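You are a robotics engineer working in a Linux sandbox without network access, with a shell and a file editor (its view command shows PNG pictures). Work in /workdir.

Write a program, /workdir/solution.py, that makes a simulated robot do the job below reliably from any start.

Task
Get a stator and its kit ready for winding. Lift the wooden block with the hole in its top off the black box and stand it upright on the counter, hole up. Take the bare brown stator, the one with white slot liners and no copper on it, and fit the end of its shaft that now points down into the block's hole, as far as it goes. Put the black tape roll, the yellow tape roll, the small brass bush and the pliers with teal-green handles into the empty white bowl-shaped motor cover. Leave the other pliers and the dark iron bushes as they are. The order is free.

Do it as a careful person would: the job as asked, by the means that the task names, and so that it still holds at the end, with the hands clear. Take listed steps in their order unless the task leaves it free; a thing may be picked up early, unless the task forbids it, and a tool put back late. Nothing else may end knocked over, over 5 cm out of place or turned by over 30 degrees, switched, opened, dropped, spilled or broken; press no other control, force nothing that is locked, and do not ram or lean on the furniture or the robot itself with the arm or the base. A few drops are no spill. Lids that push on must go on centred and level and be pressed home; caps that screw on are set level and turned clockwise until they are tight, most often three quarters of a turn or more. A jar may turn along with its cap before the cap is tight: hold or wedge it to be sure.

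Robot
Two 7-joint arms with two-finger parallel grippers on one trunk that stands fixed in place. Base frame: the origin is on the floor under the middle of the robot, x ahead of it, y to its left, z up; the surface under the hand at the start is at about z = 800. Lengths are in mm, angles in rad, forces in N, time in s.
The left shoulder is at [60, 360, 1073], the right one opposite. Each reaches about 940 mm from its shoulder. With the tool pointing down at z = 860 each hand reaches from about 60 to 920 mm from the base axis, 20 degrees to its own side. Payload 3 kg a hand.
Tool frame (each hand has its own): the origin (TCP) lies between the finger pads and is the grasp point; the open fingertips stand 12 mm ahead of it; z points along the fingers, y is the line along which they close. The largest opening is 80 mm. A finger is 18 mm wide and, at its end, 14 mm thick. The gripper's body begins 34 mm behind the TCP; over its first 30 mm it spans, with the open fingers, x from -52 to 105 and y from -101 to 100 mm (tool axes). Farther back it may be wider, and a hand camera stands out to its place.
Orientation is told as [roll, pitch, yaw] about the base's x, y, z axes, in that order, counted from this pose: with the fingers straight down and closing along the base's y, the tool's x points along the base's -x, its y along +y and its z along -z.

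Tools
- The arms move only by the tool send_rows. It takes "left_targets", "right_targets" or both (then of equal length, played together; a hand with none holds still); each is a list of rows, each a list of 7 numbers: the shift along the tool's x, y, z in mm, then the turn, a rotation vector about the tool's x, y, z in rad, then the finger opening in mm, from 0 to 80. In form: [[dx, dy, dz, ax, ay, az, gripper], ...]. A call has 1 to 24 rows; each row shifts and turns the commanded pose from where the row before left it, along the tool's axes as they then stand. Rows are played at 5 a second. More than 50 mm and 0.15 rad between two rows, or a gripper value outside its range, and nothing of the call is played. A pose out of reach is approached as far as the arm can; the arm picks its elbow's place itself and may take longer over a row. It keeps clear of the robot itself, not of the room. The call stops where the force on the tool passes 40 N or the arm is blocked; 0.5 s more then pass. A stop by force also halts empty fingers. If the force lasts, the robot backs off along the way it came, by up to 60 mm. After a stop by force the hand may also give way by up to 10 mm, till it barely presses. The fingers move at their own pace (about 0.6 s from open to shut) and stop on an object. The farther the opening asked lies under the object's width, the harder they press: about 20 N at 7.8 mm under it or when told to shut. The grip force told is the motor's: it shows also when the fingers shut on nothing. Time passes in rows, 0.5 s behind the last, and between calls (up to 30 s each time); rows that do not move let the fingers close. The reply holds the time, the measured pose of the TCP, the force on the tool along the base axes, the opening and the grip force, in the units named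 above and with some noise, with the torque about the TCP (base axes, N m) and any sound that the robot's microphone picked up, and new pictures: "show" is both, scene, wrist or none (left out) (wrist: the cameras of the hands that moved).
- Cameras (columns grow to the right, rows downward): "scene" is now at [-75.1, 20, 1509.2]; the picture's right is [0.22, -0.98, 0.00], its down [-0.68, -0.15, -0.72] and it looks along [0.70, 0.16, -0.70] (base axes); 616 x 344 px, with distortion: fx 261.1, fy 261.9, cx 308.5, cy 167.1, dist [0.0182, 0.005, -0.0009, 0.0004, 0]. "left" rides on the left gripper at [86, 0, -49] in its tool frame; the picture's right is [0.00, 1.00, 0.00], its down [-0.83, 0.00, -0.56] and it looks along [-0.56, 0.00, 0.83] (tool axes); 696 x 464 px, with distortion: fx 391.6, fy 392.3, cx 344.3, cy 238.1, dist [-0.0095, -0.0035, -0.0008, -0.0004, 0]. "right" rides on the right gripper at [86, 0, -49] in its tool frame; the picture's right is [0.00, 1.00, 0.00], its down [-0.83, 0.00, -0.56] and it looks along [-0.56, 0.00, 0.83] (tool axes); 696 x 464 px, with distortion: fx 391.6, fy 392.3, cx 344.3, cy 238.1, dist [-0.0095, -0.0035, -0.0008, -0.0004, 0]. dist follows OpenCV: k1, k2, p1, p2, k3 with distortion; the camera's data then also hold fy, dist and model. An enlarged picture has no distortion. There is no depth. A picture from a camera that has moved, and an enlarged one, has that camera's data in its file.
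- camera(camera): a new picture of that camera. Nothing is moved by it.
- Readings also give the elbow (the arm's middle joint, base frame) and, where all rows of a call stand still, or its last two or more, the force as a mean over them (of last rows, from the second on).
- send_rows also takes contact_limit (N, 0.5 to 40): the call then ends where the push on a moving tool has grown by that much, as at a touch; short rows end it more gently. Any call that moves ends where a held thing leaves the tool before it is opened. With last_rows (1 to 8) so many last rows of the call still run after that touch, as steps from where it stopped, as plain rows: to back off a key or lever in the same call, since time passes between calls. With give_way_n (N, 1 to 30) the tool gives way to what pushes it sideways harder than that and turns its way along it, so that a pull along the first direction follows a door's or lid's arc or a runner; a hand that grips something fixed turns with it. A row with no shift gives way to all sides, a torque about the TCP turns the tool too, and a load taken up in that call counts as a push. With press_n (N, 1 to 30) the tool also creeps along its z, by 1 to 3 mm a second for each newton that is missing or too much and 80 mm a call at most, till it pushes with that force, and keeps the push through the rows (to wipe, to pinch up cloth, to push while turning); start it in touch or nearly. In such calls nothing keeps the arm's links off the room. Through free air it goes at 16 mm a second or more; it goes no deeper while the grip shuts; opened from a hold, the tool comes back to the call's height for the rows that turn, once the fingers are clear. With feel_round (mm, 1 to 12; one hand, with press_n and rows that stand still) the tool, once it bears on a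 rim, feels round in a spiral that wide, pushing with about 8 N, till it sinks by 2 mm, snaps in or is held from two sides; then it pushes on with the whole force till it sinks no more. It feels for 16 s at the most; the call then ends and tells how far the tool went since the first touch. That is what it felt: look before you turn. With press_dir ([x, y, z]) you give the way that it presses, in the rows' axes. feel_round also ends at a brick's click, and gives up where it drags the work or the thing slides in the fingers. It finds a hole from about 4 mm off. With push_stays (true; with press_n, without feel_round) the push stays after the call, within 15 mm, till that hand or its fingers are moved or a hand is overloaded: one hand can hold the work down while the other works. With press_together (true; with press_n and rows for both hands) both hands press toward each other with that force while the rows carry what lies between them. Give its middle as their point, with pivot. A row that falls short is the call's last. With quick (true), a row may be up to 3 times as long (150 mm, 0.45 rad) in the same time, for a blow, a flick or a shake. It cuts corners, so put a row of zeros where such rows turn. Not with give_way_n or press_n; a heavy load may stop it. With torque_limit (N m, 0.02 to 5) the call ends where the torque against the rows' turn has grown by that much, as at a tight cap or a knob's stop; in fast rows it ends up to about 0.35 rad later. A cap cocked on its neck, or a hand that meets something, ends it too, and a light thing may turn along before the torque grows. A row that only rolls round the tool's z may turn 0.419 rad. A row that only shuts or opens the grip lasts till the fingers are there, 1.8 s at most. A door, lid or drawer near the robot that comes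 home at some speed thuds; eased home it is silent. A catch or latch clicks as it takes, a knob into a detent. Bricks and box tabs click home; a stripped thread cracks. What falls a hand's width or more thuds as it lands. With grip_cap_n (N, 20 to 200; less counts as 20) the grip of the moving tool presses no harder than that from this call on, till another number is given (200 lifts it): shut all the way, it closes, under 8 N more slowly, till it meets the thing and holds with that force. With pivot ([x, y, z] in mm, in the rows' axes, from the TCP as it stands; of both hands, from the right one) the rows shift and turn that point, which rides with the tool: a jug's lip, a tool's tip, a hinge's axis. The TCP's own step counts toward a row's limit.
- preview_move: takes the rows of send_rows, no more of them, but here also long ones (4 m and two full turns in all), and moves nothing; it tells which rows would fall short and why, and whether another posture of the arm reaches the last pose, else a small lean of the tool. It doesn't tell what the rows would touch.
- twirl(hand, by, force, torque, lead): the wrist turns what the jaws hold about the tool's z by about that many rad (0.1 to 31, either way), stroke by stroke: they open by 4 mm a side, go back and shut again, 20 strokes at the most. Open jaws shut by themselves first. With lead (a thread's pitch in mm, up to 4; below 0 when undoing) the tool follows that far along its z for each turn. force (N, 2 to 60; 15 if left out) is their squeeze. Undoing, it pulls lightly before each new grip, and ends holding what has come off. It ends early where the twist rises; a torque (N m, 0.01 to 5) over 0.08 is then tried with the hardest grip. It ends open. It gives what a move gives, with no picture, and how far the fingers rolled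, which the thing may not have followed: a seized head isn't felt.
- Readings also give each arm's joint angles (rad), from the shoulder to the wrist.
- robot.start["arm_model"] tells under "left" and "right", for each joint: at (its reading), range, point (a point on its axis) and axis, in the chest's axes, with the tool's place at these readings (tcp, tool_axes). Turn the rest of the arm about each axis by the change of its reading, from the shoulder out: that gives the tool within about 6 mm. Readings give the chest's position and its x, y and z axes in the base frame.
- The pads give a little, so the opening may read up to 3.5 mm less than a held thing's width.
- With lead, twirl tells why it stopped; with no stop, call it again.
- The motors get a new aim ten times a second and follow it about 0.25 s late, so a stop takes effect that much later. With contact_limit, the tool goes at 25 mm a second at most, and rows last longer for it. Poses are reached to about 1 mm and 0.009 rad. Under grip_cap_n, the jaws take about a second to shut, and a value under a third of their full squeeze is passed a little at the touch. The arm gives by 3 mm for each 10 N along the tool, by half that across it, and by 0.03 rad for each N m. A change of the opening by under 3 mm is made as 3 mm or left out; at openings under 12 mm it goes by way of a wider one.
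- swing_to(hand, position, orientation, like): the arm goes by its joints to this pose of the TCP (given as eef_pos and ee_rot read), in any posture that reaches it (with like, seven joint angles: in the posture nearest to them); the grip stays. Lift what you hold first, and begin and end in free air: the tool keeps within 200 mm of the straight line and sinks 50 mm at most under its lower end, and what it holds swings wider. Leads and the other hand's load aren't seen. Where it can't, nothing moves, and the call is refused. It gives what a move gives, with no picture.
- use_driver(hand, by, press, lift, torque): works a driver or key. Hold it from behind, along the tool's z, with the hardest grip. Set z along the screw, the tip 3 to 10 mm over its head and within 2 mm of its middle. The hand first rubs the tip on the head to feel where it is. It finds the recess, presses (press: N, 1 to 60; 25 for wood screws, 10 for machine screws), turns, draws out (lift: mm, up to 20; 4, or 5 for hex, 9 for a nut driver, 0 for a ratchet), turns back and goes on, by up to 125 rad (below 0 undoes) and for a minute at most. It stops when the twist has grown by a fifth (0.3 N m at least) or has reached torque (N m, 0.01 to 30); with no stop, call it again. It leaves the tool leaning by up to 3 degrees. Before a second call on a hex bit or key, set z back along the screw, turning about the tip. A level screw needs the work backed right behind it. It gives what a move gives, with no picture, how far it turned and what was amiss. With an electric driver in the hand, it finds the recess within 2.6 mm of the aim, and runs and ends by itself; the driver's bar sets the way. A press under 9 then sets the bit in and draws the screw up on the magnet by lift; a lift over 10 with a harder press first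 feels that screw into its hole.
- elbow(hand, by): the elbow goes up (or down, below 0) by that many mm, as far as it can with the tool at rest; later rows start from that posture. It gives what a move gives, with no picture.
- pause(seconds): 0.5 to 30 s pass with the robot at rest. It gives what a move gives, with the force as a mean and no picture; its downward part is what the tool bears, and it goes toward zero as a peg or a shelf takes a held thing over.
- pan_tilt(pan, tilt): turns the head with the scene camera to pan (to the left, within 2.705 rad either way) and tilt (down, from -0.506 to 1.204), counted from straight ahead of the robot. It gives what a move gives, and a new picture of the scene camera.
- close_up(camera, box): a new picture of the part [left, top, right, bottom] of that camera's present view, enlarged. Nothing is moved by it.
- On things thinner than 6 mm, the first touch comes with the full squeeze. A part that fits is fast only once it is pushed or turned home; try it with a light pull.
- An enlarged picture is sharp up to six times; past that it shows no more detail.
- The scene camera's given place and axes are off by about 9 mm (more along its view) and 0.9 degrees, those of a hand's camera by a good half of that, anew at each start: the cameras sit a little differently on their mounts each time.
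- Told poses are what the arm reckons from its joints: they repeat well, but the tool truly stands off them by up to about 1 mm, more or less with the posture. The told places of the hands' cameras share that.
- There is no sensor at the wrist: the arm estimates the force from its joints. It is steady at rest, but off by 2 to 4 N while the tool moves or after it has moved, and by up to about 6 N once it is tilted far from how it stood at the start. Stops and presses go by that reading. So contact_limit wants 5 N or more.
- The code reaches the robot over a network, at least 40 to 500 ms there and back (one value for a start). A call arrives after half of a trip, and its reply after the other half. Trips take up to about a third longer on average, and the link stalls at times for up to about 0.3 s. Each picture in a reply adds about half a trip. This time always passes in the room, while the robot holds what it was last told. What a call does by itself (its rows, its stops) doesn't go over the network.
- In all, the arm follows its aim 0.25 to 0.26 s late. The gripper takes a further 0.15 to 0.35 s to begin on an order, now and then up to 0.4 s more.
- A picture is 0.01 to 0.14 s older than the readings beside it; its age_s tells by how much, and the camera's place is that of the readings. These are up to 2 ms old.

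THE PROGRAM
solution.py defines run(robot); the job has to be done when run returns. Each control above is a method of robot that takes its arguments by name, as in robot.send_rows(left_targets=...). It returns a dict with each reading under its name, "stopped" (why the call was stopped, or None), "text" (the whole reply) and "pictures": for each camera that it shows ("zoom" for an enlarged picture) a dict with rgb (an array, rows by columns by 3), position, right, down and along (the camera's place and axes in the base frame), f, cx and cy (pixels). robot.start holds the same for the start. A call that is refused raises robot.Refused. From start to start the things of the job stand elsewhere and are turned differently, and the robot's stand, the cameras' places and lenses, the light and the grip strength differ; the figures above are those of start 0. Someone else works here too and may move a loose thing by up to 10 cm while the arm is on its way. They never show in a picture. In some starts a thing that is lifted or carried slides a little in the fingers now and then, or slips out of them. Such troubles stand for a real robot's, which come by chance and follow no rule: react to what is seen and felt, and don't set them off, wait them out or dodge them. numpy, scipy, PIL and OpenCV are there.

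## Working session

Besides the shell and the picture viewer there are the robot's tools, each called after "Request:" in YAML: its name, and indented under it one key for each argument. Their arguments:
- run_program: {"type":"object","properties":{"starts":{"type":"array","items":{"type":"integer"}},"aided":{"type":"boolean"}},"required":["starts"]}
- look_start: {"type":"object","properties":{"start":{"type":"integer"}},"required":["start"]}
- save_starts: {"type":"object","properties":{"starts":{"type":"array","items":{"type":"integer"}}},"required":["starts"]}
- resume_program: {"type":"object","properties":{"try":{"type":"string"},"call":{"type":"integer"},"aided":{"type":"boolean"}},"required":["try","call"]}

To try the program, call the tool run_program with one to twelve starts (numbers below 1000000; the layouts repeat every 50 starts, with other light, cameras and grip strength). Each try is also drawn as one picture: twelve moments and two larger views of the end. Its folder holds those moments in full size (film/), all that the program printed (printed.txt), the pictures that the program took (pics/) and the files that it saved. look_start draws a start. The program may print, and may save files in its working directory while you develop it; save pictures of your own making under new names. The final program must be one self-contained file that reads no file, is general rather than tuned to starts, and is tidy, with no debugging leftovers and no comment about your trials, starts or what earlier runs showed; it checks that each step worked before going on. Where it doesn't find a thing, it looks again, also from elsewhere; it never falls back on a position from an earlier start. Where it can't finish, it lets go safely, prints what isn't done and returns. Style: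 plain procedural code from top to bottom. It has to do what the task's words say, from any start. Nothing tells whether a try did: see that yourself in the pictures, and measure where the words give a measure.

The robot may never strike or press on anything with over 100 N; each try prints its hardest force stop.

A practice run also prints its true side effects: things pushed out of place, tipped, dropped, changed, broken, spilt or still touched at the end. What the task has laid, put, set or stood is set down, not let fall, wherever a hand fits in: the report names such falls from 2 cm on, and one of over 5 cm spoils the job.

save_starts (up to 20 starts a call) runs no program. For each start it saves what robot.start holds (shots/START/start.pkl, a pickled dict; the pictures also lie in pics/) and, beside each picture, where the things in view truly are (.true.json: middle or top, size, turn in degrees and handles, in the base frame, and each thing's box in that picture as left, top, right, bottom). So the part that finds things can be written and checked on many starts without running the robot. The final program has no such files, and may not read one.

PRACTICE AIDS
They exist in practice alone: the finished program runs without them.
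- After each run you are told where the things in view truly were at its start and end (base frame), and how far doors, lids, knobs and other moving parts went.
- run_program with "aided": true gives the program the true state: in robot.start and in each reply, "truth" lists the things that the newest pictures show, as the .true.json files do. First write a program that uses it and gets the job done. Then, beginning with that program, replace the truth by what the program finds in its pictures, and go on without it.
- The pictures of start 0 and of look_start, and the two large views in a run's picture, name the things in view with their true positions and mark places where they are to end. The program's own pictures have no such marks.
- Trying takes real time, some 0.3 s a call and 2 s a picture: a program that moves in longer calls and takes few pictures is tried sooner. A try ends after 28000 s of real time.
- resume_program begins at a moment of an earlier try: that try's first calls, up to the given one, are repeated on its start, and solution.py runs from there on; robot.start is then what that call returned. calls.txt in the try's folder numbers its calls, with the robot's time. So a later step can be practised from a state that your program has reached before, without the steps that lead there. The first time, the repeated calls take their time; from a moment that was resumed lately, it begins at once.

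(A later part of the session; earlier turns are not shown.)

```bash
cd /workdir && ls && wc -l src/*.py debug_tail.py && cat src/00_head.py src/10_motion.py
```

```text
base.py
build.sh
calib_dev.py
debug_tail.py
dev.py
geo.py
mont.py
pics
runs
shots
solution.py
src
start0
t1.py
t2.py
t3.py
t4.py
tab.py
v
   60 src/00_head.py
  131 src/10_motion.py
  124 src/20_camera.py
  217 src/30_find.py
  105 src/40_room.py
   93 src/50_look.py
  341 src/60_job.py
   46 debug_tail.py
 1117 total
"""Stand the block on the counter, seat the bare stator in it and put the kit into the white cover."""
import itertools

import cv2
import numpy as np
from scipy import ndimage
from scipy.optimize import least_squares, minimize
from scipy.spatial.transform import Rotation

COUNTER = 800.0
UP = np.array([0.0, 0.0, 1.0])
FINGERS_DOWN = np.diag([-1.0, 1.0, -1.0])
SIDE = {"left": 1, "right": -1}
OTHER = {"left": "right", "right": "left"}
SHOULDER = {hand: np.array([60.0, 360.0 * side, 1073.0]) for hand, side in SIDE.items()}
FINGERTIP = 12.0
CAMERA_PLACE = np.array([86.0, 0.0, -49.0])
CAMERA_SLANT = 0.595
PAD_CORNER = np.array([9.0, 49.0, 9.6])
WORK_AREA = ((200, -480), (1050, 760))
MAP_CELL, MAP_STEP, MAP_LEVELS = 2.5, 6.0, 32

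BLOCK_HALF = np.array([80.0, 60.0, 50.0])
BOX_HEIGHT = 55.0
HOLE_RADIUS, HOLE_DEPTH = 12.0, 31.0
CORE_RADIUS, CORE_THICKNESS = 76.0, 26.0
SHAFT_ABOVE, SHAFT_BELOW = 84.5, 60.5
STATOR_LEAN = 0.54
# One side of a slot liner: distance from the shaft, and half its width there.
LINERS, LINER = 14, ((35.1, 1.0), (38.2, 2.8), (42.4, 3.7), (46.5, 4.6), (50.6, 5.5), (53.2, 3.5))
# Rings: inner and outer radius of the top face, and its height over the counter.
RINGS = {"black tape": (16.5, 30.0, 18.0), "yellow tape": (11.7, 20.0, 18.0),
         "bush": (7.6, 13.0, 14.0), "cover": (61.0, 74.5, 63.0)}
# The middle line of a pliers' handle, from the widest place: x toward the nose, y across.
HANDLE_LINE = np.array([[-27, 19.2], [-12, 20.3], [0, 20.5], [10, 20.0], [20, 17.8], [32, 13.6], [43, 9.7]])
HANDLE_RADIUS, NOSE = 5.8, 125.0

KIT = ("yellow tape", "black tape", "bush", "pliers")
# How wide the fingers open to take each thing, and the least and most they read when they hold it.
GRIPS = {"yellow tape": (54, 36, 43), "black tape": (26, 10, 19), "bush": (46, 22, 34),
         "pliers": (62, 44, 56), "block": (58, 44, 54), "stator": (50, 12, 19)}
# Where each ring goes in the cover: its angle from the pliers' nose and its distance from the middle.
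BERTHS = {"yellow tape": (-1.57, 24.0), "black tape": (1.57, 21.5), "bush": (-2.9, 25.0)}
LEAST_SCORE = {"yellow tape": 0.2, "black tape": 0.2, "bush": 0.25, "cover": 0.18,
               "pliers": 0.5, "block": 0.22, "stator": 0.14}
# The views of a look round: hand, target (x from the counter's near edge, y), yaw and slant.
ROUND = (("right", 180, -120, -1.2, 0.45), ("right", 300, -200, 0.0, 0.25), ("right", 190, 90, 0.0, 0.05),
         ("right", 360, 30, 0.0, 0.55), ("right", 240, 100, 1.5, 0.5), ("right", 150, -60, 2.7, 0.4),
         ("left", 190, 400, 0.0, 0.1), ("left", 180, 380, 1.4, 0.45), ("left", 230, 170, 0.0, 0.05),
         ("left", 360, 270, 0.0, 0.55), ("left", 260, 150, -1.5, 0.5), ("left", 150, 260, -2.7, 0.4))

NOW = {}
OPENING = {}
MOUNT = {}
ROOM = {}
THINGS = {}
LAST_SEEN = {}
BLOCKED = []


# ---------------------------------------------------------------- moving the arms

def unit(vector):
    return np.asarray(vector, float) / np.linalg.norm(vector)


def heading(angle):
    return np.array([np.cos(angle), np.sin(angle), 0.0])


def bearing(vector):
    return float(np.arctan2(vector[1], vector[0]))


def wrapped(angle):
    return (angle + np.pi) % (2 * np.pi) - np.pi


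def turn(rotation_vector):
    return Rotation.from_rotvec(rotation_vector).as_matrix()


def at_height(point, z):
    return np.array([point[0], point[1], z], float)


def apart(a, b):
    return float(np.hypot(a[0] - b[0], a[1] - b[1]))


def tool_axes(yaw, pitch=0.0, roll=0.0):
    return Rotation.from_euler("xyz", [roll, pitch, yaw]).as_matrix() @ FINGERS_DOWN


def tool_pose(hand):
    roll, pitch, yaw = NOW[hand + "_ee_rot"]
    return np.array(NOW[hand + "_eef_pos"], float), tool_axes(yaw, pitch, roll)


def note(reply):
    NOW.update(reply)
    return reply


def easy_yaw(hand, position):
    """The yaw at which the last joint stands in the middle of its range."""
    return bearing(position - SHOULDER[hand]) - SIDE[hand] * np.pi / 4


def coordinates(hand, position, axes):
    """A pose as x, y, z, lean about x, lean about y and a yaw within the last joint's range."""
    hinge = np.cross(UP, -axes[:, 2])
    lean = hinge / max(np.linalg.norm(hinge), 1e-9) * np.arccos(np.clip(-axes[2, 2], -1, 1))
    middle = easy_yaw(hand, position)
    yaw = middle + wrapped(bearing(-(turn(-lean) @ axes)[:, 0]) - middle)
    return np.array([*position, lean[0], lean[1], yaw])


def strain(hand, position, axes):
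    """Near 0 for an easy pose, rising toward the arm's length and the last joint's ends, infinite past them."""
    flange = position - 207 * axes[:, 2]
    inward = SHOULDER[hand] - flange
    wrist = flange + 88 * unit(inward - (inward @ axes[:, 2]) * axes[:, 2])
    stretch = np.linalg.norm(wrist - SHOULDER[hand])
    twist = abs(coordinates(hand, position, axes)[5] - easy_yaw(hand, position))
    if not (240 < stretch < 710 and twist < 2.68):
        return np.inf
    return 2 * ramp(stretch, 620, 710) ** 2 + ramp(stretch, 300, 240) + 0.1 * twist + ramp(twist, 2.3, 2.68)


def poses_between(hand, start, goal, step, swing):
    begin = coordinates(hand, *start)
    way = coordinates(hand, *goal) - begin
    count = int(max(np.linalg.norm(way[:3]) / step, np.linalg.norm(way[3:]) / swing)) + 1
    return [(c[:3], turn([c[3], c[4], 0]) @ tool_axes(c[5])) for c in np.linspace(begin, begin + way, count + 1)[1:]]


def rows_through(hand, poses, step, swing):
    """Rows that take the tool from where it stands through the poses."""
    path = [tool_pose(hand)]
    for goal in poses:
        path += poses_between(hand, path[-1], goal, step, swing)
    return [[float(v) for v in (*(axes.T @ (new_position - position)),
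                                *Rotation.from_matrix(axes.T @ new_axes).as_rotvec(), OPENING[hand])]
            for (position, axes), (new_position, new_axes) in zip(path, path[1:])]


def move(robot, hand, poses, step=40.0, swing=0.13, **options):
    """Move through the poses; returns why the arm stopped early, or None."""
    rows = rows_through(hand, poses, step, swing)
    for first in range(0, len(rows), 24):
        reply = note(robot.send_rows(**{hand + "_targets": rows[first:first + 24]}, **options))
        if reply["stopped"]:
            return reply["stopped"]
    return None


def shifted(pose, by):
    return pose[0] + by, pose[1]


def short_of(hand, pose):
    position, axes = tool_pose(hand)
    return np.linalg.norm(position - pose[0]) + 30 * Rotation.from_matrix(axes.T @ pose[1]).magnitude()


def settle(robot, hand, pose):
    """Take out what a long move has left over; tells whether the tool is there."""
    for _ in range(3):
        if short_of(hand, pose) < 1.0 or short_of(hand, pose) > 25 or move(robot, hand, [pose]):
            break
    return short_of(hand, pose) < 3.0


def feel_to(robot, hand, pose, force):
    """Go slowly to the pose or till a touch, which has to repeat to count; returns the way that is left."""
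    for _ in range(4):
        before = tool_pose(hand)
        if not move(robot, hand, [pose], step=10, contact_limit=force) or short_of(hand, before) < 2.5:
            break
    return np.linalg.norm(tool_pose(hand)[0] - pose[0])


def set_fingers(robot, hand, opening):
    OPENING[hand] = float(min(opening, 80))
    note(robot.send_rows(**{hand + "_targets": [[0, 0, 0, 0, 0, 0, OPENING[hand]]] * 3}))
    return NOW[hand + "_finger_gap"]


def holds(hand):
    return OPENING[hand] == 0 and NOW[hand + "_finger_gap"] > 4
```

```bash
cd /workdir && cat src/20_camera.py src/30_find.py
```

```text
# ---------------------------------------------------------------- pictures

def camera_pose(view):
    mount = MOUNT[view["hand"]]
    return view["eye"] + view["axes"] @ mount[:3], view["axes"] @ turn(mount[3:])


def project(view, points):
    eye, axes = camera_pose(view)
    seen = (points - eye) @ axes
    depth = np.maximum(seen[..., 2], 1.0)
    x, y = np.clip(seen[..., 0] / depth, -2, 2), np.clip(seen[..., 1] / depth, -2, 2)
    k1, k2, p1, p2 = view["dist"][:4]
    r = x * x + y * y
    bulge = 1 + k1 * r + k2 * r * r
    bent = np.stack([x * bulge + 2 * p1 * x * y + p2 * (r + 2 * x * x),
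                     y * bulge + 2 * p2 * x * y + p1 * (r + 2 * y * y)], -1)
    return (bent * view["focal"] + view["centre"]).astype(np.float32)


def warp(view, layer, grid):
    """A layer of the picture as it falls on a grid of points."""
    return cv2.remap(view[layer], project(view, grid), None, cv2.INTER_LINEAR)


def level_grid(low, high, z, cell):
    x, y = np.meshgrid(np.arange(low[0], high[0], cell), np.arange(low[1], high[1], cell), indexing="ij")
    return np.stack([x, y, np.full(x.shape, z)], -1).astype(float)


def make_view(hand, picture, tool, opening):
    return {"hand": hand, "tool": tool, "opening": opening, "rgb": np.asarray(picture["rgb"]),
            "eye": np.array(picture["position"], float),
            "axes": np.array([picture["right"], picture["down"], picture["along"]], float).T,
            "focal": np.array([picture["f"], picture.get("fy", picture["f"])]),
            "centre": np.array([picture["cx"], picture["cy"]]),
            "dist": picture.get("dist", np.zeros(5))}


def past_fingers(view):
    """1 where the picture shows the room, 0 where it shows the fingers."""
    position, axes = view["tool"]
    mask = np.ones(view["rgb"].shape[:2], np.float32)
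    for side in (-1, 1):
        corners = np.array([[x, side * (view["opening"] / 2 + y), z] for x in (-11, 12)
                            for y, z in ((-2, 11), (16, 11), (16, -7), (30, -25), (-2, -30))])
        for part in (corners[[0, 1, 4, 5, 6, 9, 2, 7]], corners[[2, 3, 4, 7, 8, 9]]):
            outline = cv2.convexHull(project(view, position + part @ axes.T))
            cv2.fillConvexPoly(mask, outline.astype(np.int32), 0)
    return mask


def finger_marks(views):
    """Where the outer front corner of each pad is seen, as directions in the camera's axes."""
    position, axes = views[0]["tool"]
    eye, camera_axes = camera_pose(views[0])
    y, z = np.meshgrid(np.arange(-8, 8.01, 0.1), np.arange(-8, 8.01, 0.1), indexing="ij")
    marks = []
    for side in (-1, 1):
        grid = position + ((PAD_CORNER + np.stack([0 * y, y, z], -1)) * [1, side, 1]) @ axes.T
        pixels = project(views[0], grid)
        strips = np.array([cv2.remap(v["rgb"].mean(2), pixels, None, cv2.INTER_CUBIC) for v in views])
        across = ndimage.gaussian_filter1d(strips[:, :, :40].mean((0, 2)), 4, order=1)
        i = 40 + np.argmax(across[40:-40])
        along = np.abs(ndimage.gaussian_filter1d(strips[:, i - 40:i + 30], 4, axis=2, order=1))
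        j = 40 + np.argmax(np.sqrt(along).mean((0, 1))[40:-40])
        marks.append(unit((grid[i, j] - eye) @ camera_axes))
    return np.array(marks)


def shared_features(views):
    """Pairs of views and, for each pair, the directions in which both see the same spot."""
    grid = level_grid(*WORK_AREA, COUNTER + 20, 1.0)
    sift = cv2.SIFT_create(1500, contrastThreshold=0.02)
    features = []
    for view in views:
        view["room"] = past_fingers(view)
        grey = cv2.cvtColor(warp(view, "rgb", grid), cv2.COLOR_RGB2GRAY)
        mask = cv2.erode((warp(view, "room", grid) > 0.99).astype(np.uint8), np.ones((15, 15)))
        upright = {k.pt: cv2.KeyPoint(*k.pt, k.size, 0, k.response, k.octave)
                   for k in sift.detect(grey, mask) if k.size < 14}
        keys, looks = sift.compute(grey, list(upright.values()))
        spots = np.array([grid[0, 0] + [k.pt[1] - 0.25, k.pt[0] - 0.25, 0] for k in keys])
        features.append((spots, looks))
    pairs, directions = [], []
    for i, j in itertools.combinations(range(len(views)), 2):
        (spots_i, looks_i), (spots_j, looks_j) = features[i], features[j]
        (eye_i, axes_i), (eye_j, axes_j) = camera_pose(views[i]), camera_pose(views[j])
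        if min(len(spots_i), len(spots_j)) < 2 or np.linalg.norm(eye_i - eye_j) < 60:
            continue
        for best, second in cv2.BFMatcher().knnMatch(looks_i, looks_j, 2):
            a, b = spots_i[best.queryIdx], spots_j[best.trainIdx]
            if best.distance < 0.75 * second.distance and apart(a, b) < 150:
                pairs.append((i, j))
                directions.append((unit((a - eye_i) @ axes_i), unit((b - eye_j) @ axes_j)))
    return np.array(pairs, int).reshape(-1, 2), np.array(directions).reshape(-1, 2, 3)


def calibrate(views):
    """Find how each camera sits on its mount: rays to one spot must meet, and the pads lie where they do."""
    pairs, directions = shared_features(views)
    spread = np.array([3, 3, 3, 0.006, 0.006, 0.006])
    own = {hand: [view for view in views if view["hand"] == hand] for hand in SIDE}
    marks = {}

    def misses(x):
        MOUNT.update(zip(SIDE, x.reshape(2, 6) * spread))
        eyes, axes = map(np.array, zip(*[camera_pose(view) for view in views]))
        rays = np.einsum("mkab,mkb->mka", axes[pairs], directions)
        normal = np.cross(rays[:, 0], rays[:, 1])
        gaps = np.sum(normal * (eyes[pairs[:, 1]] - eyes[pairs[:, 0]]), 1) / np.linalg.norm(normal, axis=1)
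        parts = [gaps / np.sqrt(1 + (gaps / tolerance) ** 2), x]
        for hand, seen in marks.items():
            position, tool = own[hand][0]["tool"]
            eye, camera_axes = camera_pose(own[hand][0])
            corners = position + (PAD_CORNER * [[1, -1, 1], [1, 1, 1]]) @ tool.T
            parts.append(12 * np.cross((corners - eye) @ camera_axes, seen).ravel())
        return np.concatenate(parts)

    x = np.zeros(12)
    for tolerance in (8.0, 3.0, 1.5, 1.2):
        x = least_squares(misses, x, max_nfev=20).x
        misses(x)
        marks = {hand: finger_marks(own[hand]) for hand in SIDE if own[hand] and tolerance < 5}
# ---------------------------------------------------------------- finding the things

def ramp(value, zero, one):
    return np.clip((value - zero) / (one - zero), 0, 1)


def add_layers(view):
    """For each pixel, how well its colour suits each thing, from 0 to 1."""
    view["room"] = past_fingers(view)
    view["log"] = np.log(cv2.GaussianBlur(view["rgb"].astype(np.float32), (0, 0), 0.7) + 8)
    r, g, b = cv2.split(view["log"])
    red, warm = r - g, g - b
    light = g - np.percentile(g, 60)
    grey = ramp(np.abs(red - 0.03), 0.15, 0.09) * ramp(np.abs(warm - 0.02), 0.17, 0.11)
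    reddish = ramp(red - 0.9 * warm, 0.03, 0.07) * ramp(red, 0.1, 0.14) * ramp(red, 0.7, 0.6)
    usual = np.average(g, weights=reddish * (warm < 0.15) + 1e-4)
    view["counter"] = reddish * ramp(g - usual - 7 * np.maximum(warm - 0.1, 0), 0.4, 0.3)
    view["black tape"] = grey * ramp(light, 0.25, -0.05)
    view["yellow tape"] = ramp(warm, 0.3, 0.45) * ramp(np.abs(red - 0.04), 0.16, 0.1)
    view["bush"] = ramp(warm - red, 0.02, 0.1) * ramp(warm, 0.55, 0.42) * ramp(red, -0.05, 0.0)
    view["cover"] = ramp(np.abs(red - 0.01), 0.12, 0.07) * ramp(warm, 0.17, 0.11) * ramp(light, -0.1, 0.15)
    view["block"] = ramp(red, 0.04, 0.1) * ramp(red - warm, 0.2, 0.12) * ramp(light, -0.6, -0.3)
    view["pliers"] = ramp(red, -0.1, -0.4) * ramp(warm, 0.3, 0.2) * ramp(warm, -0.15, -0.05) * ramp(light, -1.2, -0.8)
    thin = cv2.morphologyEx(b, cv2.MORPH_TOPHAT, cv2.getStructuringElement(cv2.MORPH_ELLIPSE, (13, 13)))
    view["stator"] = ramp(thin, 0.15, 0.9) * ramp(np.abs(red), 0.16, 0.07) * ramp(light, 0.0, 0.4)


def ring_points(radius, step):
    angles = np.linspace(0, 2 * np.pi, int(2 * np.pi * radius / step) + 1, endpoint=False)
    return radius * np.c_[np.cos(angles), np.sin(angles)], angles


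def stencil(points, weights, cell):
    """A filter kernel that takes the weighted mean over the points."""
    half = int(np.abs(points).max() / cell) + 1
    kernel = np.zeros((2 * half + 1, 2 * half + 1), np.float32)
    np.add.at(kernel, tuple(np.rint(points / cell).astype(int).T + half), weights)
    return kernel / len(points)


def plan_view(views, layer, grid):
    """Means over the views on a level grid: colour match, edge direction (a doubled angle), brightness."""
    cell = grid[1, 0, 0] - grid[0, 0, 0]
    total, count = np.zeros((4, *grid.shape[:2]), np.float32), np.zeros(grid.shape[:2], np.float32)
    for view in views:
        pixels = project(view, grid)
        room, colour, log = (cv2.remap(view[k], pixels, None, cv2.INTER_LINEAR) for k in ("room", layer, "log"))
        room = cv2.erode(np.floor(room + 0.01), np.ones((5, 5)))
        dx, dy = np.gradient(cv2.GaussianBlur(log, (0, 0), 0.7), cell, axis=(0, 1))
        power = (dx * dx + dy * dy).sum(2)
        power = cv2.dilate(power, np.ones((5, 5))) / 2 + power / 2 + 0.002
        total += room * np.array([colour, (dx * dx - dy * dy).sum(2) / power,
                                  (2 * dx * dy).sum(2) / power, log[..., 1] - 4.5])
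        count += room
    return total / np.maximum(count, 1 + 0.08 * (len(views) - 1))


def outline_match(plan, points, normals, cell):
    return (cv2.filter2D(plan[1], -1, stencil(points, np.cos(2 * normals), cell), borderType=0)
            + cv2.filter2D(plan[2], -1, stencil(points, np.sin(2 * normals), cell), borderType=0))


def ring_mean(layer, radii, cell):
    points = np.vstack([ring_points(radius, cell / 2)[0] for radius in radii])
    return cv2.filter2D(layer, -1, stencil(points, 1.0, cell), borderType=0)


def peak(score, grid):
    index = np.unravel_index(np.argmax(score), score.shape)
    return float(score[index]), grid[index]


def around(point, reach):
    return np.asarray(point[:2]) - reach, np.asarray(point[:2]) + reach


def find_ring(views, name, area):
    """A tape roll, the bush or the cover, by the two circles and the colour of its top face."""
    inner, outer, height = RINGS[name]
    for cell in (1.5, 0.5):
        grid = level_grid(np.subtract(area[0], outer), np.add(area[1], outer), COUNTER + height, cell)
        plan = plan_view(views, name, grid)
        hole, rim = (np.maximum(outline_match(plan, *ring_points(r, cell / 2), cell), 0) for r in (inner, outer))
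        score = np.sqrt(hole * rim) * ring_mean(plan[0], np.linspace(inner + 1.5, outer - 1.5, 3), cell)
        if name == "bush":
            score *= ramp(ring_mean(plan[3], (10,), cell) - ring_mean(plan[3], (2, 5), cell), 0.1, 0.5)
        best, place = peak(cv2.GaussianBlur(score, (0, 0), 0.5 / cell), grid)
        area = around(place, 6)
    return {"score": best, "at": place}


def block_outline(yaw, step):
    points, normals = [], []
    for quarter in range(4):
        out, along = np.roll(BLOCK_HALF[:2], quarter)
        angle = yaw + quarter * np.pi / 2
        for shift in np.arange(-along + 2, along - 2, step):
            points.append((heading(angle) * out + heading(angle + np.pi / 2) * shift)[:2])
            normals.append(angle)
    return np.array(points), np.array(normals)


def find_block(views, name, area):
    """The block, on the box or on the counter, by the dark hole and the outline of its top."""
    found = []
    for top in (COUNTER + 2 * BLOCK_HALF[2], COUNTER + 2 * BLOCK_HALF[2] + BOX_HEIGHT):
        window = area
        for cell in (1.5, 0.5):
            grid = level_grid(np.subtract(window[0], 105), np.add(window[1], 105), top, cell)
            plan = plan_view(views, name, grid)
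            wood = ring_mean(plan[0], (20, 35, 50), cell) - 0.5 * ring_mean(plan[0], (4, 8), cell)
            score = outline_match(plan, *ring_points(HOLE_RADIUS, cell / 2), cell) * np.maximum(wood, 0)
            hole, place = peak(cv2.GaussianBlur(score, (0, 0), 0.5 / cell), grid)
            window = around(place, 0)
        edges = ndimage.gaussian_filter(plan[1] + 1j * plan[2], 1.5)
        yaws, sides = np.arange(0, np.pi, 0.006), []
        points, normals = block_outline(0.0, 2.0)
        for yaw in yaws:
            spots = (points @ turn(UP * yaw)[:2, :2].T + place[:2] - grid[0, 0, :2]) / cell
            sides.append((ndimage.map_coordinates(edges, spots.T, order=1) * np.exp(-2j * (normals + yaw))).real.mean())
        found.append({"score": np.sqrt(max(hole * max(sides), 0)), "at": place, "yaw": yaws[np.argmax(sides)]})
    return max(found, key=lambda block: block["score"])


def pixel_values(layer, pixels, outside=0.0):
    flat = pixels.reshape(-1, 2)
    return ndimage.map_coordinates(layer, flat.T[::-1], order=1, cval=outside).reshape(pixels.shape[:-1])


def handle_points(inset, widen=0.0):
    x = np.linspace(HANDLE_LINE[0, 0] + inset, HANDLE_LINE[-1, 0] - inset, 24)
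    y = np.interp(x, *HANDLE_LINE.T) + widen
    return np.c_[np.r_[x, x], np.r_[y, -y], np.zeros(2 * len(x))]


def find_pliers(views, name, area):
    """The teal pliers by the curves of their handles; "at" is midway between these at their widest."""
    cell = 2.0
    grid = level_grid(np.subtract(area[0], 60), np.add(area[1], 60), COUNTER + 12, cell)
    teal = plan_view(views, name, grid)[0]
    points = np.vstack([handle_points(0, widen) for widen in (-3, 0, 3, -11, 11)])
    weights = np.repeat([1, 1, 1, -0.5, -0.5], len(points) // 5)
    _, place, yaw = max(((*peak(cv2.filter2D(teal, -1, stencil((points @ turn(UP * yaw).T)[:, :2], weights, cell),
                                             borderType=0), grid), yaw)
                         for yaw in np.arange(-np.pi, np.pi, 0.13)), key=lambda match: match[0])
    line = handle_points(HANDLE_RADIUS - 2)
    views = [v for v in views if pixel_values(v["room"], project(v, place + line @ turn(UP * yaw).T)).mean() > 0.95]
    if not views:
        return {"score": 0.0}
    depths = []
    for view in views:
        mask = view[name] > 0.5
        inside, outside = (cv2.distanceTransform(m.astype(np.uint8), cv2.DIST_L2, 0) for m in (mask, ~mask))
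        eye, axes = camera_pose(view)
        scale = (place - eye) @ axes[:, 2] / view["focal"][0]
        depths.append(cv2.GaussianBlur(np.clip((inside - outside) * scale, -20, 20), (0, 0), 1.5 / scale))

    def middle_depths(x):
        spots = x[:3] + line @ Rotation.from_euler("xyz", x[3:] / 30).as_matrix().T
        return np.array([pixel_values(d, project(v, spots), -20) for v, d in zip(views, depths)])

    def misses(x):
        resting = COUNTER + HANDLE_RADIUS + HANDLE_LINE[2, 1] * abs(np.sin(x[3] / 30))
        return np.r_[(HANDLE_RADIUS + 1 - middle_depths(x)).ravel(), 0.5 * (x[2] - resting), 0.15 * x[3], x[4]]

    fits = [minimize(lambda x: np.log1p(misses(x) ** 2 / 25).sum(), [*place, roll, 0, 30 * yaw],
                     method="BFGS", options={"eps": 0.02, "maxiter": 30}) for roll in (-6, 6)]
    x = min(fits, key=lambda fit: fit.fun).x
    return {"score": float(np.median(ramp(middle_depths(x), 0, 3).mean(1))) ** 4, "at": x[:3],
            "roll": x[3] / 30, "yaw": x[5] / 30}


def liner_points(spin):
    outline = np.array([[r, side * w, 0] for r, w in LINER for side in (-1, 1)])
    return np.vstack([outline @ turn(UP * (spin + 2 * np.pi * i / LINERS)).T for i in range(LINERS)])


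def fit_stator(views, places, leans):
    """Of these poses, take the one where the liners show their rhythm best, and refine it."""
    angles = np.linspace(0, 2 * np.pi, 4 * LINERS, endpoint=False)
    circle = np.array([[heading(a) * r for r in (35, 42, 49)] for a in angles])
    spots = places[:, None, None, None] + np.array([circle @ turn(lean).T for lean in leans])
    blurred = [cv2.GaussianBlur(view["stator"], (0, 0), 1.2) for view in views]
    seen = sum(pixel_values(layer, project(view, spots)).mean(-1) for view, layer in zip(views, blurred))
    rhythm = seen @ np.exp(1j * LINERS * angles)
    i, j = np.unravel_index(np.argmax(np.abs(rhythm)), rhythm.shape)
    liners, gaps = (liner_points((np.angle(rhythm[i, j]) + shift) / LINERS) for shift in (0, np.pi))

    def whiteness(x, points):
        spots = places[i] + x[:3] + points @ (turn(x[3:] / 40) @ turn(leans[j])).T
        return np.array([pixel_values(layer, project(view, spots)).mean() for view, layer in zip(views, blurred)])

    x = minimize(lambda x: -100 * whiteness(x, liners).mean(), np.zeros(6), method="BFGS",
                 options={"eps": 0.02, "maxiter": 40}).x
    return {"score": float(np.max(whiteness(x, liners) - whiteness(x, gaps))), "at": places[i] + x[:3],
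            "axis": turn(x[3:] / 40) @ turn(leans[j]) @ UP}


def find_stator(views, name, area):
    """The bare stator as it lies on its rim and shaft; "at" is the middle of the core's upper face."""
    cell = 2.0
    grid = level_grid(np.subtract(area[0], 70), np.add(area[1], 70), COUNTER + 58, cell)
    white = plan_view(views, name, grid)[0]
    score = ring_mean(white, (34, 39, 44), cell) - 1.5 * ring_mean(white, (18, 62, 68), cell)
    leans = [heading(a) * STATOR_LEAN for a in np.arange(0, 2 * np.pi, np.pi / 12)]
    found = []
    for _ in range(3):
        place = peak(score, grid)[1]
        score[np.linalg.norm(grid - place, axis=2) < 40] = -1
        found.append(fit_stator(views, level_grid(*around(place, 13), place[2], 2.5).reshape(-1, 3), leans))
    return max(found, key=lambda stator: stator["score"])


def find(views, name, area):
    finder = {"block": find_block, "pliers": find_pliers, "stator": find_stator}.get(name, find_ring)
    thing = finder(views, name, area)
    return thing if thing["score"] > LEAST_SCORE[name] else None
```

```bash
cd /workdir && cat src/40_room.py src/50_look.py debug_tail.py build.sh dev.py
```

```text
# ---------------------------------------------------------------- what stands in the way

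def relief(name, thing, grow=0.0):
    """The height of one thing over the counter, on the map's grid."""
    offset = ROOM["grid"] - at_height(thing["at"], COUNTER)
    radius = np.linalg.norm(offset, axis=2)
    top = thing["at"][2] - COUNTER
    if name == "cover":
        return (radius < RINGS[name][1] + grow) * np.interp(radius, (48, 60), (18, top))
    if name in RINGS:
        return (radius < RINGS[name][1] + 2 + grow) * top
    if name == "stator":
        axis = thing["axis"]
        rise = -(offset @ axis) / axis[2]
        along = np.clip(offset @ axis / (1 - axis[2] ** 2 + 1e-9), 0, SHAFT_ABOVE)
        shaft = np.linalg.norm(offset[..., :2] - along[..., None] * axis[:2], axis=2) < 10 + grow
        core = np.hypot(radius, rise) < CORE_RADIUS + grow + np.maximum(rise, 0) / 3
        return np.maximum(core * np.maximum(top + rise, 1), shaft * (top + SHAFT_ABOVE * axis[2] + 4))
    x, y, _ = np.moveaxis(offset @ turn(UP * thing["yaw"]), 2, 0)
    if name == "pliers":
        half_width = np.interp(x, (10, 60, NOSE), (26, 12, 5)) + grow
        return ((x > HANDLE_LINE[0, 0] - grow) & (x < NOSE + grow) & (np.abs(y) < half_width)) * (top + 8)
    return ((np.abs(x) < BLOCK_HALF[0] + grow) & (np.abs(y) < BLOCK_HALF[1] + grow)) * top


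def map_room(views):
    """Map the bare counter and the height of the clutter on it."""
    grid = ROOM["grid"] = level_grid(*WORK_AREA, COUNTER, MAP_CELL)
    seen = np.array([warp(view, "room", grid) > 0.99 for view in views])
    wood = np.array([cv2.blur(warp(view, "counter", grid), (2, 2)) > 0.5 for view in views]) & seen
    logs = np.ma.array([warp(view, "log", grid) for view in views], mask=np.repeat(~seen[..., None], 3, 3))
    logs -= np.ma.median((logs - np.ma.median(logs, 0)).reshape(len(views), -1, 3), 1)[:, None, None]
    offsets = np.abs(logs - np.ma.median(logs, 0)).max(3).filled(1)
    agree = np.array([cv2.blur(offset, (3, 3)) < 0.08 for offset in offsets])
    flat = ndimage.binary_opening(agree.sum(0) >= np.maximum(3, 0.5 * seen.sum(0)), np.ones((7, 7)))
    bare = wood.sum(0) >= np.maximum(2, 0.4 * seen.sum(0))
    extent = np.zeros(bare.shape, np.uint8)
    cells = np.argwhere(ndimage.binary_opening(bare, np.ones((25, 25))))[:, ::-1]
    if len(cells):
        cv2.fillConvexPoly(extent, cv2.convexHull(np.vstack([cells, cells + [0, len(grid)]]).astype(np.int32)), 1)
    inner = cv2.erode(extent, np.ones((7, 7)))

    # The air between a camera and ground that it sees is free; where only other things are seen is clutter.
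    free, barred = np.zeros((2, MAP_LEVELS, *bare.shape), np.uint8)
    for view, sees, ground in zip(views, seen, (wood & (offsets < 0.2)) | (agree & flat)):
        eye = camera_pose(view)[0]
        foot = (eye[:2] - WORK_AREA[0]) / MAP_CELL
        sight = (sees.astype(np.uint8) + ndimage.binary_opening(ground, np.ones((3, 3)))) * inner
        for level in range(MAP_LEVELS):
            k = (eye[2] - COUNTER) / (eye[2] - COUNTER - (level + 0.5) * MAP_STEP)
            spread = np.array([[k, 0, (1 - k) * foot[1]], [0, k, (1 - k) * foot[0]]])
            through = cv2.warpAffine(sight, spread, sight.shape[::-1], flags=cv2.INTER_NEAREST | cv2.WARP_INVERSE_MAP)
            free[level] += through == 2
            barred[level] += through == 1
    clutter = np.zeros(bare.shape)
    for level in range(MAP_LEVELS):
        borne = (clutter == level * MAP_STEP) | (level * MAP_STEP < 60)
        clutter[borne & (free[level] == 0) & (barred[level] >= 2)] = (level + 1) * MAP_STEP
    for name, thing in THINGS.items():
        under = relief(name, thing, 7.0) > 0
        clutter[under] = 0
        bare |= under & (name in KIT)
    ROOM.update(bare=ndimage.binary_closing(bare, np.ones((3, 3))) & (extent > 0), clutter=clutter)


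def heights(skip, margin):
    """The height of all but one thing over the counter, each grown by the margin."""
    top = np.max([ROOM["clutter"]] + [relief(name, thing) for name, thing in THINGS.items() if name != skip], 0)
    size = 2 * int(round(margin / MAP_CELL)) + 1
    top = cv2.dilate(top, cv2.getStructuringElement(cv2.MORPH_ELLIPSE, (size, size)))
    return top + margin * (top > 0)


def sinking(points, top):
    """How far each point lies under the mapped surface."""
    cells = np.clip(np.rint((points[..., :2] - WORK_AREA[0]) / MAP_CELL).astype(int), 0, np.array(top.shape) - 1)
    return COUNTER + top[cells[..., 0], cells[..., 1]] - points[..., 2]


def box_points(x, y, z, step=9.0):
    axes = [np.linspace(low, high, int(abs(high - low) / step) + 2) for low, high in (x, y)]
    return np.array(list(itertools.product(*axes, z)), float)


def hand_points(opening):
    """Points on the fingers, the gripper's body, its camera and the wrist, in the tool's axes."""
    parts = [box_points((-26, 26), (-101, 101), (-34,)), box_points((-33, 33), (-103, 103), (-60, -100), 20),
             box_points((-52, -30), (-25, 25), (-39, -78)), box_points((70, 105), (-17, 17), (-34, -60)),
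             box_points((33, 70), (-6, 6), (-58,)), box_points((-50, 50), (-50, 50), (-110, -160), 20)]
    for side in (-1, 1):
        near = side * opening / 2
        parts += [box_points((-9, 9), (near, near + side * 14), (FINGERTIP,), 5),
                  box_points((-11, 11), (near + side * 14, near + side * 26), (-22,), 6)]
    return np.vstack(parts)


def crowding(pose, points, tops):
    """0 where the points have ample room in this pose; over 4 where they touch something."""
    spots = pose[0] + points @ pose[1].T
    depths = [ramp(sinking(spots, top), 0, 8) for top in tops]
    return sum(weight * (depth.max() + 10 * depth.mean()) for weight, depth in zip((6, 1.5, 0.5), depths))


def margins(skip):
    return [heights(skip, margin) for margin in (0.0, 5.0, 12.5)]
# ---------------------------------------------------------------- going about and looking

def travel(robot, hand, goal, load=None, step=40.0):
    """Go to the pose just high enough to clear everything; load holds a carried thing's points in the tool's axes."""
    start = tool_pose(hand)
    level = max(start[0][2], goal[0][2])
    if "clutter" in ROOM:
        points = hand_points(80) if load is None else np.vstack([hand_points(80), load])
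        top = heights(None, 15.0)
        level = 8 + max(position[2] + sinking(position + points @ axes.T, top).max()
                        for position, axes in [start] + poses_between(hand, start, goal, 15, 0.15))
    corners = [(at_height(position, level), axes) for position, axes in (start, goal) if position[2] < level]
    return move(robot, hand, corners + [goal], step) is None and short_of(hand, goal) < 25


def park(robot, hand):
    rest = np.array([400.0, 430.0 * SIDE[hand], COUNTER + 440]), tool_axes(0)
    if short_of(hand, rest) > 25:
        position, axes = tool_pose(hand)
        move(robot, hand, [(at_height(position, max(position[2], COUNTER + 250)), axes), rest])


def look(robot, hand):
    picture = note(robot.camera(camera=hand))["pictures"][hand]
    view = make_view(hand, picture, tool_pose(hand), NOW[hand + "_finger_gap"])
    add_layers(view)
    return view


def view_pose(hand, target, yaw, slant, height=440.0):
    """A pose in reach from which the hand's camera looks down at the target, and how far it had to draw back."""
    axes = tool_axes(yaw, CAMERA_SLANT - slant)
    position = at_height(target, COUNTER + height) - heading(yaw) * height * np.tan(slant) - axes @ CAMERA_PLACE
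    easy = at_height(SHOULDER[hand] + [380, 0, 0], position[2])
    for share in np.linspace(0, 1, 21):
        if strain(hand, position + share * (easy - position), axes) < 1.8:
            break
    return (position + share * (easy - position), axes), share * apart(position, easy)


def look_at(robot, target, yaw, slant, hands=tuple(SIDE)):
    hand = min(hands, key=lambda h: view_pose(h, target, yaw, slant)[1] + 0.1 * apart(tool_pose(h)[0], target))
    park(robot, OTHER[hand])
    OPENING[hand] = 80.0
    travel(robot, hand, view_pose(hand, target, yaw, slant)[0])
    return look(robot, hand)


def look_round(robot, front):
    """Pictures of the whole counter from both hands; front is the x of its near edge."""
    return [look_at(robot, (front + x, y), yaw, slant, [hand]) for hand, x, y, yaw, slant in ROUND]


def survey(robot):
    """Calibrate the cameras, find the things and map the counter."""
    first = look_at(robot, (520, -120), 0.0, 0.2, ["right"])
    grid = level_grid(*WORK_AREA, COUNTER, MAP_CELL)
    wood = ndimage.binary_opening(cv2.blur(warp(first, "counter", grid), (5, 5)) > 0.5, np.ones((15, 15)))
    ROOM["front"] = grid[np.argmax(wood.sum(1) > 0.5 * wood.sum(1).max()), 0, 0]
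    views = [first] + look_round(robot, ROOM["front"])
    calibrate(views)
    for view in views:
        view["room"] = past_fingers(view)
    for name in LEAST_SCORE:
        remember(name, find(views, name, WORK_AREA))
    map_room(views)


def remember(name, thing):
    THINGS.pop(name, None)
    if thing:
        THINGS[name] = thing
        LAST_SEEN[name] = thing["at"]
        if name == "block" and not on_counter(thing):
            THINGS.setdefault("box", {"at": at_height(thing["at"], COUNTER + BOX_HEIGHT), "yaw": thing["yaw"]})
    return thing


def on_counter(block):
    return block["at"][2] < COUNTER + 2 * BLOCK_HALF[2] + 10


def locate(robot, name, hands=tuple(SIDE)):
    """Where the thing is. If that isn't known, look near where it last was, from several sides, then all round."""
    if name not in THINGS and name in LAST_SEEN:
        views = []
        for yaw, slant in ((0.0, 0.2), (1.4, 0.3), (-1.4, 0.3)):
            views.append(look_at(robot, LAST_SEEN[name], yaw, slant, hands))
            if len(views) > 1 and remember(name, find(views, name, around(LAST_SEEN[name], 220))):
                break
    if name not in THINGS and len(hands) == 2:
        remember(name, find(look_round(robot, ROOM["front"] + 60), name, WORK_AREA))
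    return THINGS.get(name)


# DEBUG
import pickle as _pk, time as _tm
_LOG = open('log.txt', 'w'); _N = [0]
_TN = {'black tape': 'insulating tape roll', 'yellow tape': 'yellow tape roll', 'bush': 'brass shaft bush', 'cover': 'spare cover', 'block': 'wooden stator stand', 'stator': 'bare stator', 'pliers': 'teal nose pliers'}
def _f(x):
    if isinstance(x, dict): return '{' + ' '.join(f'{k}={_f(v)}' for k, v in x.items()) + '}' if 'rgb' not in x else 'view%s' % x.get('n')
    if isinstance(x, np.ndarray) and x.shape == (3, 3): return 'rpy' + _f(Rotation.from_matrix(x @ FINGERS_DOWN).as_euler('xyz'))
    if isinstance(x, np.ndarray) and x.size > 9: return 'arr'
    if isinstance(x, (np.ndarray, list, tuple)): return '[' + ','.join(_f(v) for v in x) + ']'
    if isinstance(x, (float, np.floating)): return '%.2f' % x if abs(x) < 4 else '%.1f' % x
    return str(x) if isinstance(x, (str, int, bool, np.bool_, type(None))) else ''
def _log(*a): print('%.0f' % NOW.get('time_s', 0), *a, file=_LOG, flush=True)
def _truth(name):
    for t in NOW.get('truth') or []:
        if t['name'] == _TN.get(name): return 'TRUE %s %s %s' % (t.get('centre', t.get('top')), t.get('yaw'), t.get('tilt'))
    return ''
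def _wrap(n):
    g = globals()[n]
    def w(*a, **k):
        r = g(*a, **k); extra = ''
        if n == 'look':
            _N[0] += 1; r['n'] = _N[0]
            _pk.dump({'view': {q: r[q] for q in ('hand', 'tool', 'opening', 'eye', 'axes', 'focal', 'centre', 'dist')}, 'jpg': cv2.imencode('.png', r['rgb'])[1], 'truth': NOW.get('truth')}, open('view%03d.pkl' % _N[0], 'wb')); return r
        if n == 'calibrate': _pk.dump(dict(MOUNT), open('mount.pkl', 'wb')); extra = _f(MOUNT)
        if n == 'map_room': _pk.dump(({q: v for q, v in ROOM.items() if q != 'grid'}, dict(THINGS)), open('room.pkl', 'wb'))
        if n == 'move':
            if r: _log('  STOP', a[1], r[:90], _f(tool_pose(a[1])[0]), NOW[a[1] + '_contact_force'])
            return r
        if n == 'note':
            s = [l for l in r.get('text', '').split('\n') if 'sound' in l or 'heard' in l]
            if s: _log('  SOUND', s)
            return r
        if n in ('feel_to', 'set_fingers', 'travel'): extra = _f(tool_pose(a[1])[0]) + ' F' + _f(NOW[a[1] + '_contact_force']) + ' gap %.1f' % NOW[a[1] + '_finger_gap']
        if n in ('find', 'in_cover'): extra = _truth(a[1])
        if n == 'upright_stator': extra = _truth('stator')
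        _log(n, _f([x for x in a if x is not a[0] or not hasattr(x, 'send_rows')][:2 if n in ('find', 'travel') else 4]), '->', _f(r), extra)
        return r
    globals()[n] = w
for _n in 'look calibrate map_room move note feel_to set_fingers travel find in_cover upright_stator plan_grasp plan_berth plan_stand take put_away stand_block seat_stator'.split(): _wrap(_n)
_run = run
def run(robot):
    _run(robot)
    if 'cover' in LAST_SEEN: look_at(robot, LAST_SEEN['cover'] + [-90, -110, 0], 0.0, 0.4, ['right']); park(robot, 'right')
    _log('cpu', _tm.process_time())
#!/bin/bash
cd /workdir
python3 - "$1" <<'P'
import glob,sys
s='\n\n\n'.join(open(f).read().strip('\n') for f in sorted(glob.glob('src/*.py')))+'\n'
if sys.argv[1]!='final': s+=open('debug_tail.py').read()
open('solution.py','w').write(s); compile(s,'solution.py','exec')
P
import pickle,glob,os,time,sys
for f in sorted(glob.glob('/workdir/src/*.py')): exec(compile(open(f).read(),f,'exec'))
from mont import mont
np.set_printoptions(precision=2,suppress=True,linewidth=200)
STARTS=[0,3,5,8,20,21,37,39]
def load(s,run='008',recal=False):
    D=pickle.load(open(f'runs/{run}_start{s}/views.pkl','rb'))
    V=[make_view(d['hand'],d['pic'],d['pose'],80) for d in D]
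    f=f'v/mount_{run}_{s}.pkl'
    if os.path.exists(f) and not recal: MOUNT.update(pickle.load(open(f,'rb')))
    else:
        MOUNT.update(left=np.zeros(6),right=np.zeros(6)); calibrate(V); pickle.dump(dict(MOUNT),open(f,'wb'))
    T={}
    for d in D:
        for t in d['truth']: T[t['name']]=np.array(t.get('centre',t.get('top')))
    return V,T
def lv(f,h):
    d=pickle.load(open(f,'rb')); NOW.update(d['S']); v=make_view(h,d['pic'],tool_pose(h),NOW[h+'_finger_gap']); add_layers(v); return v
```

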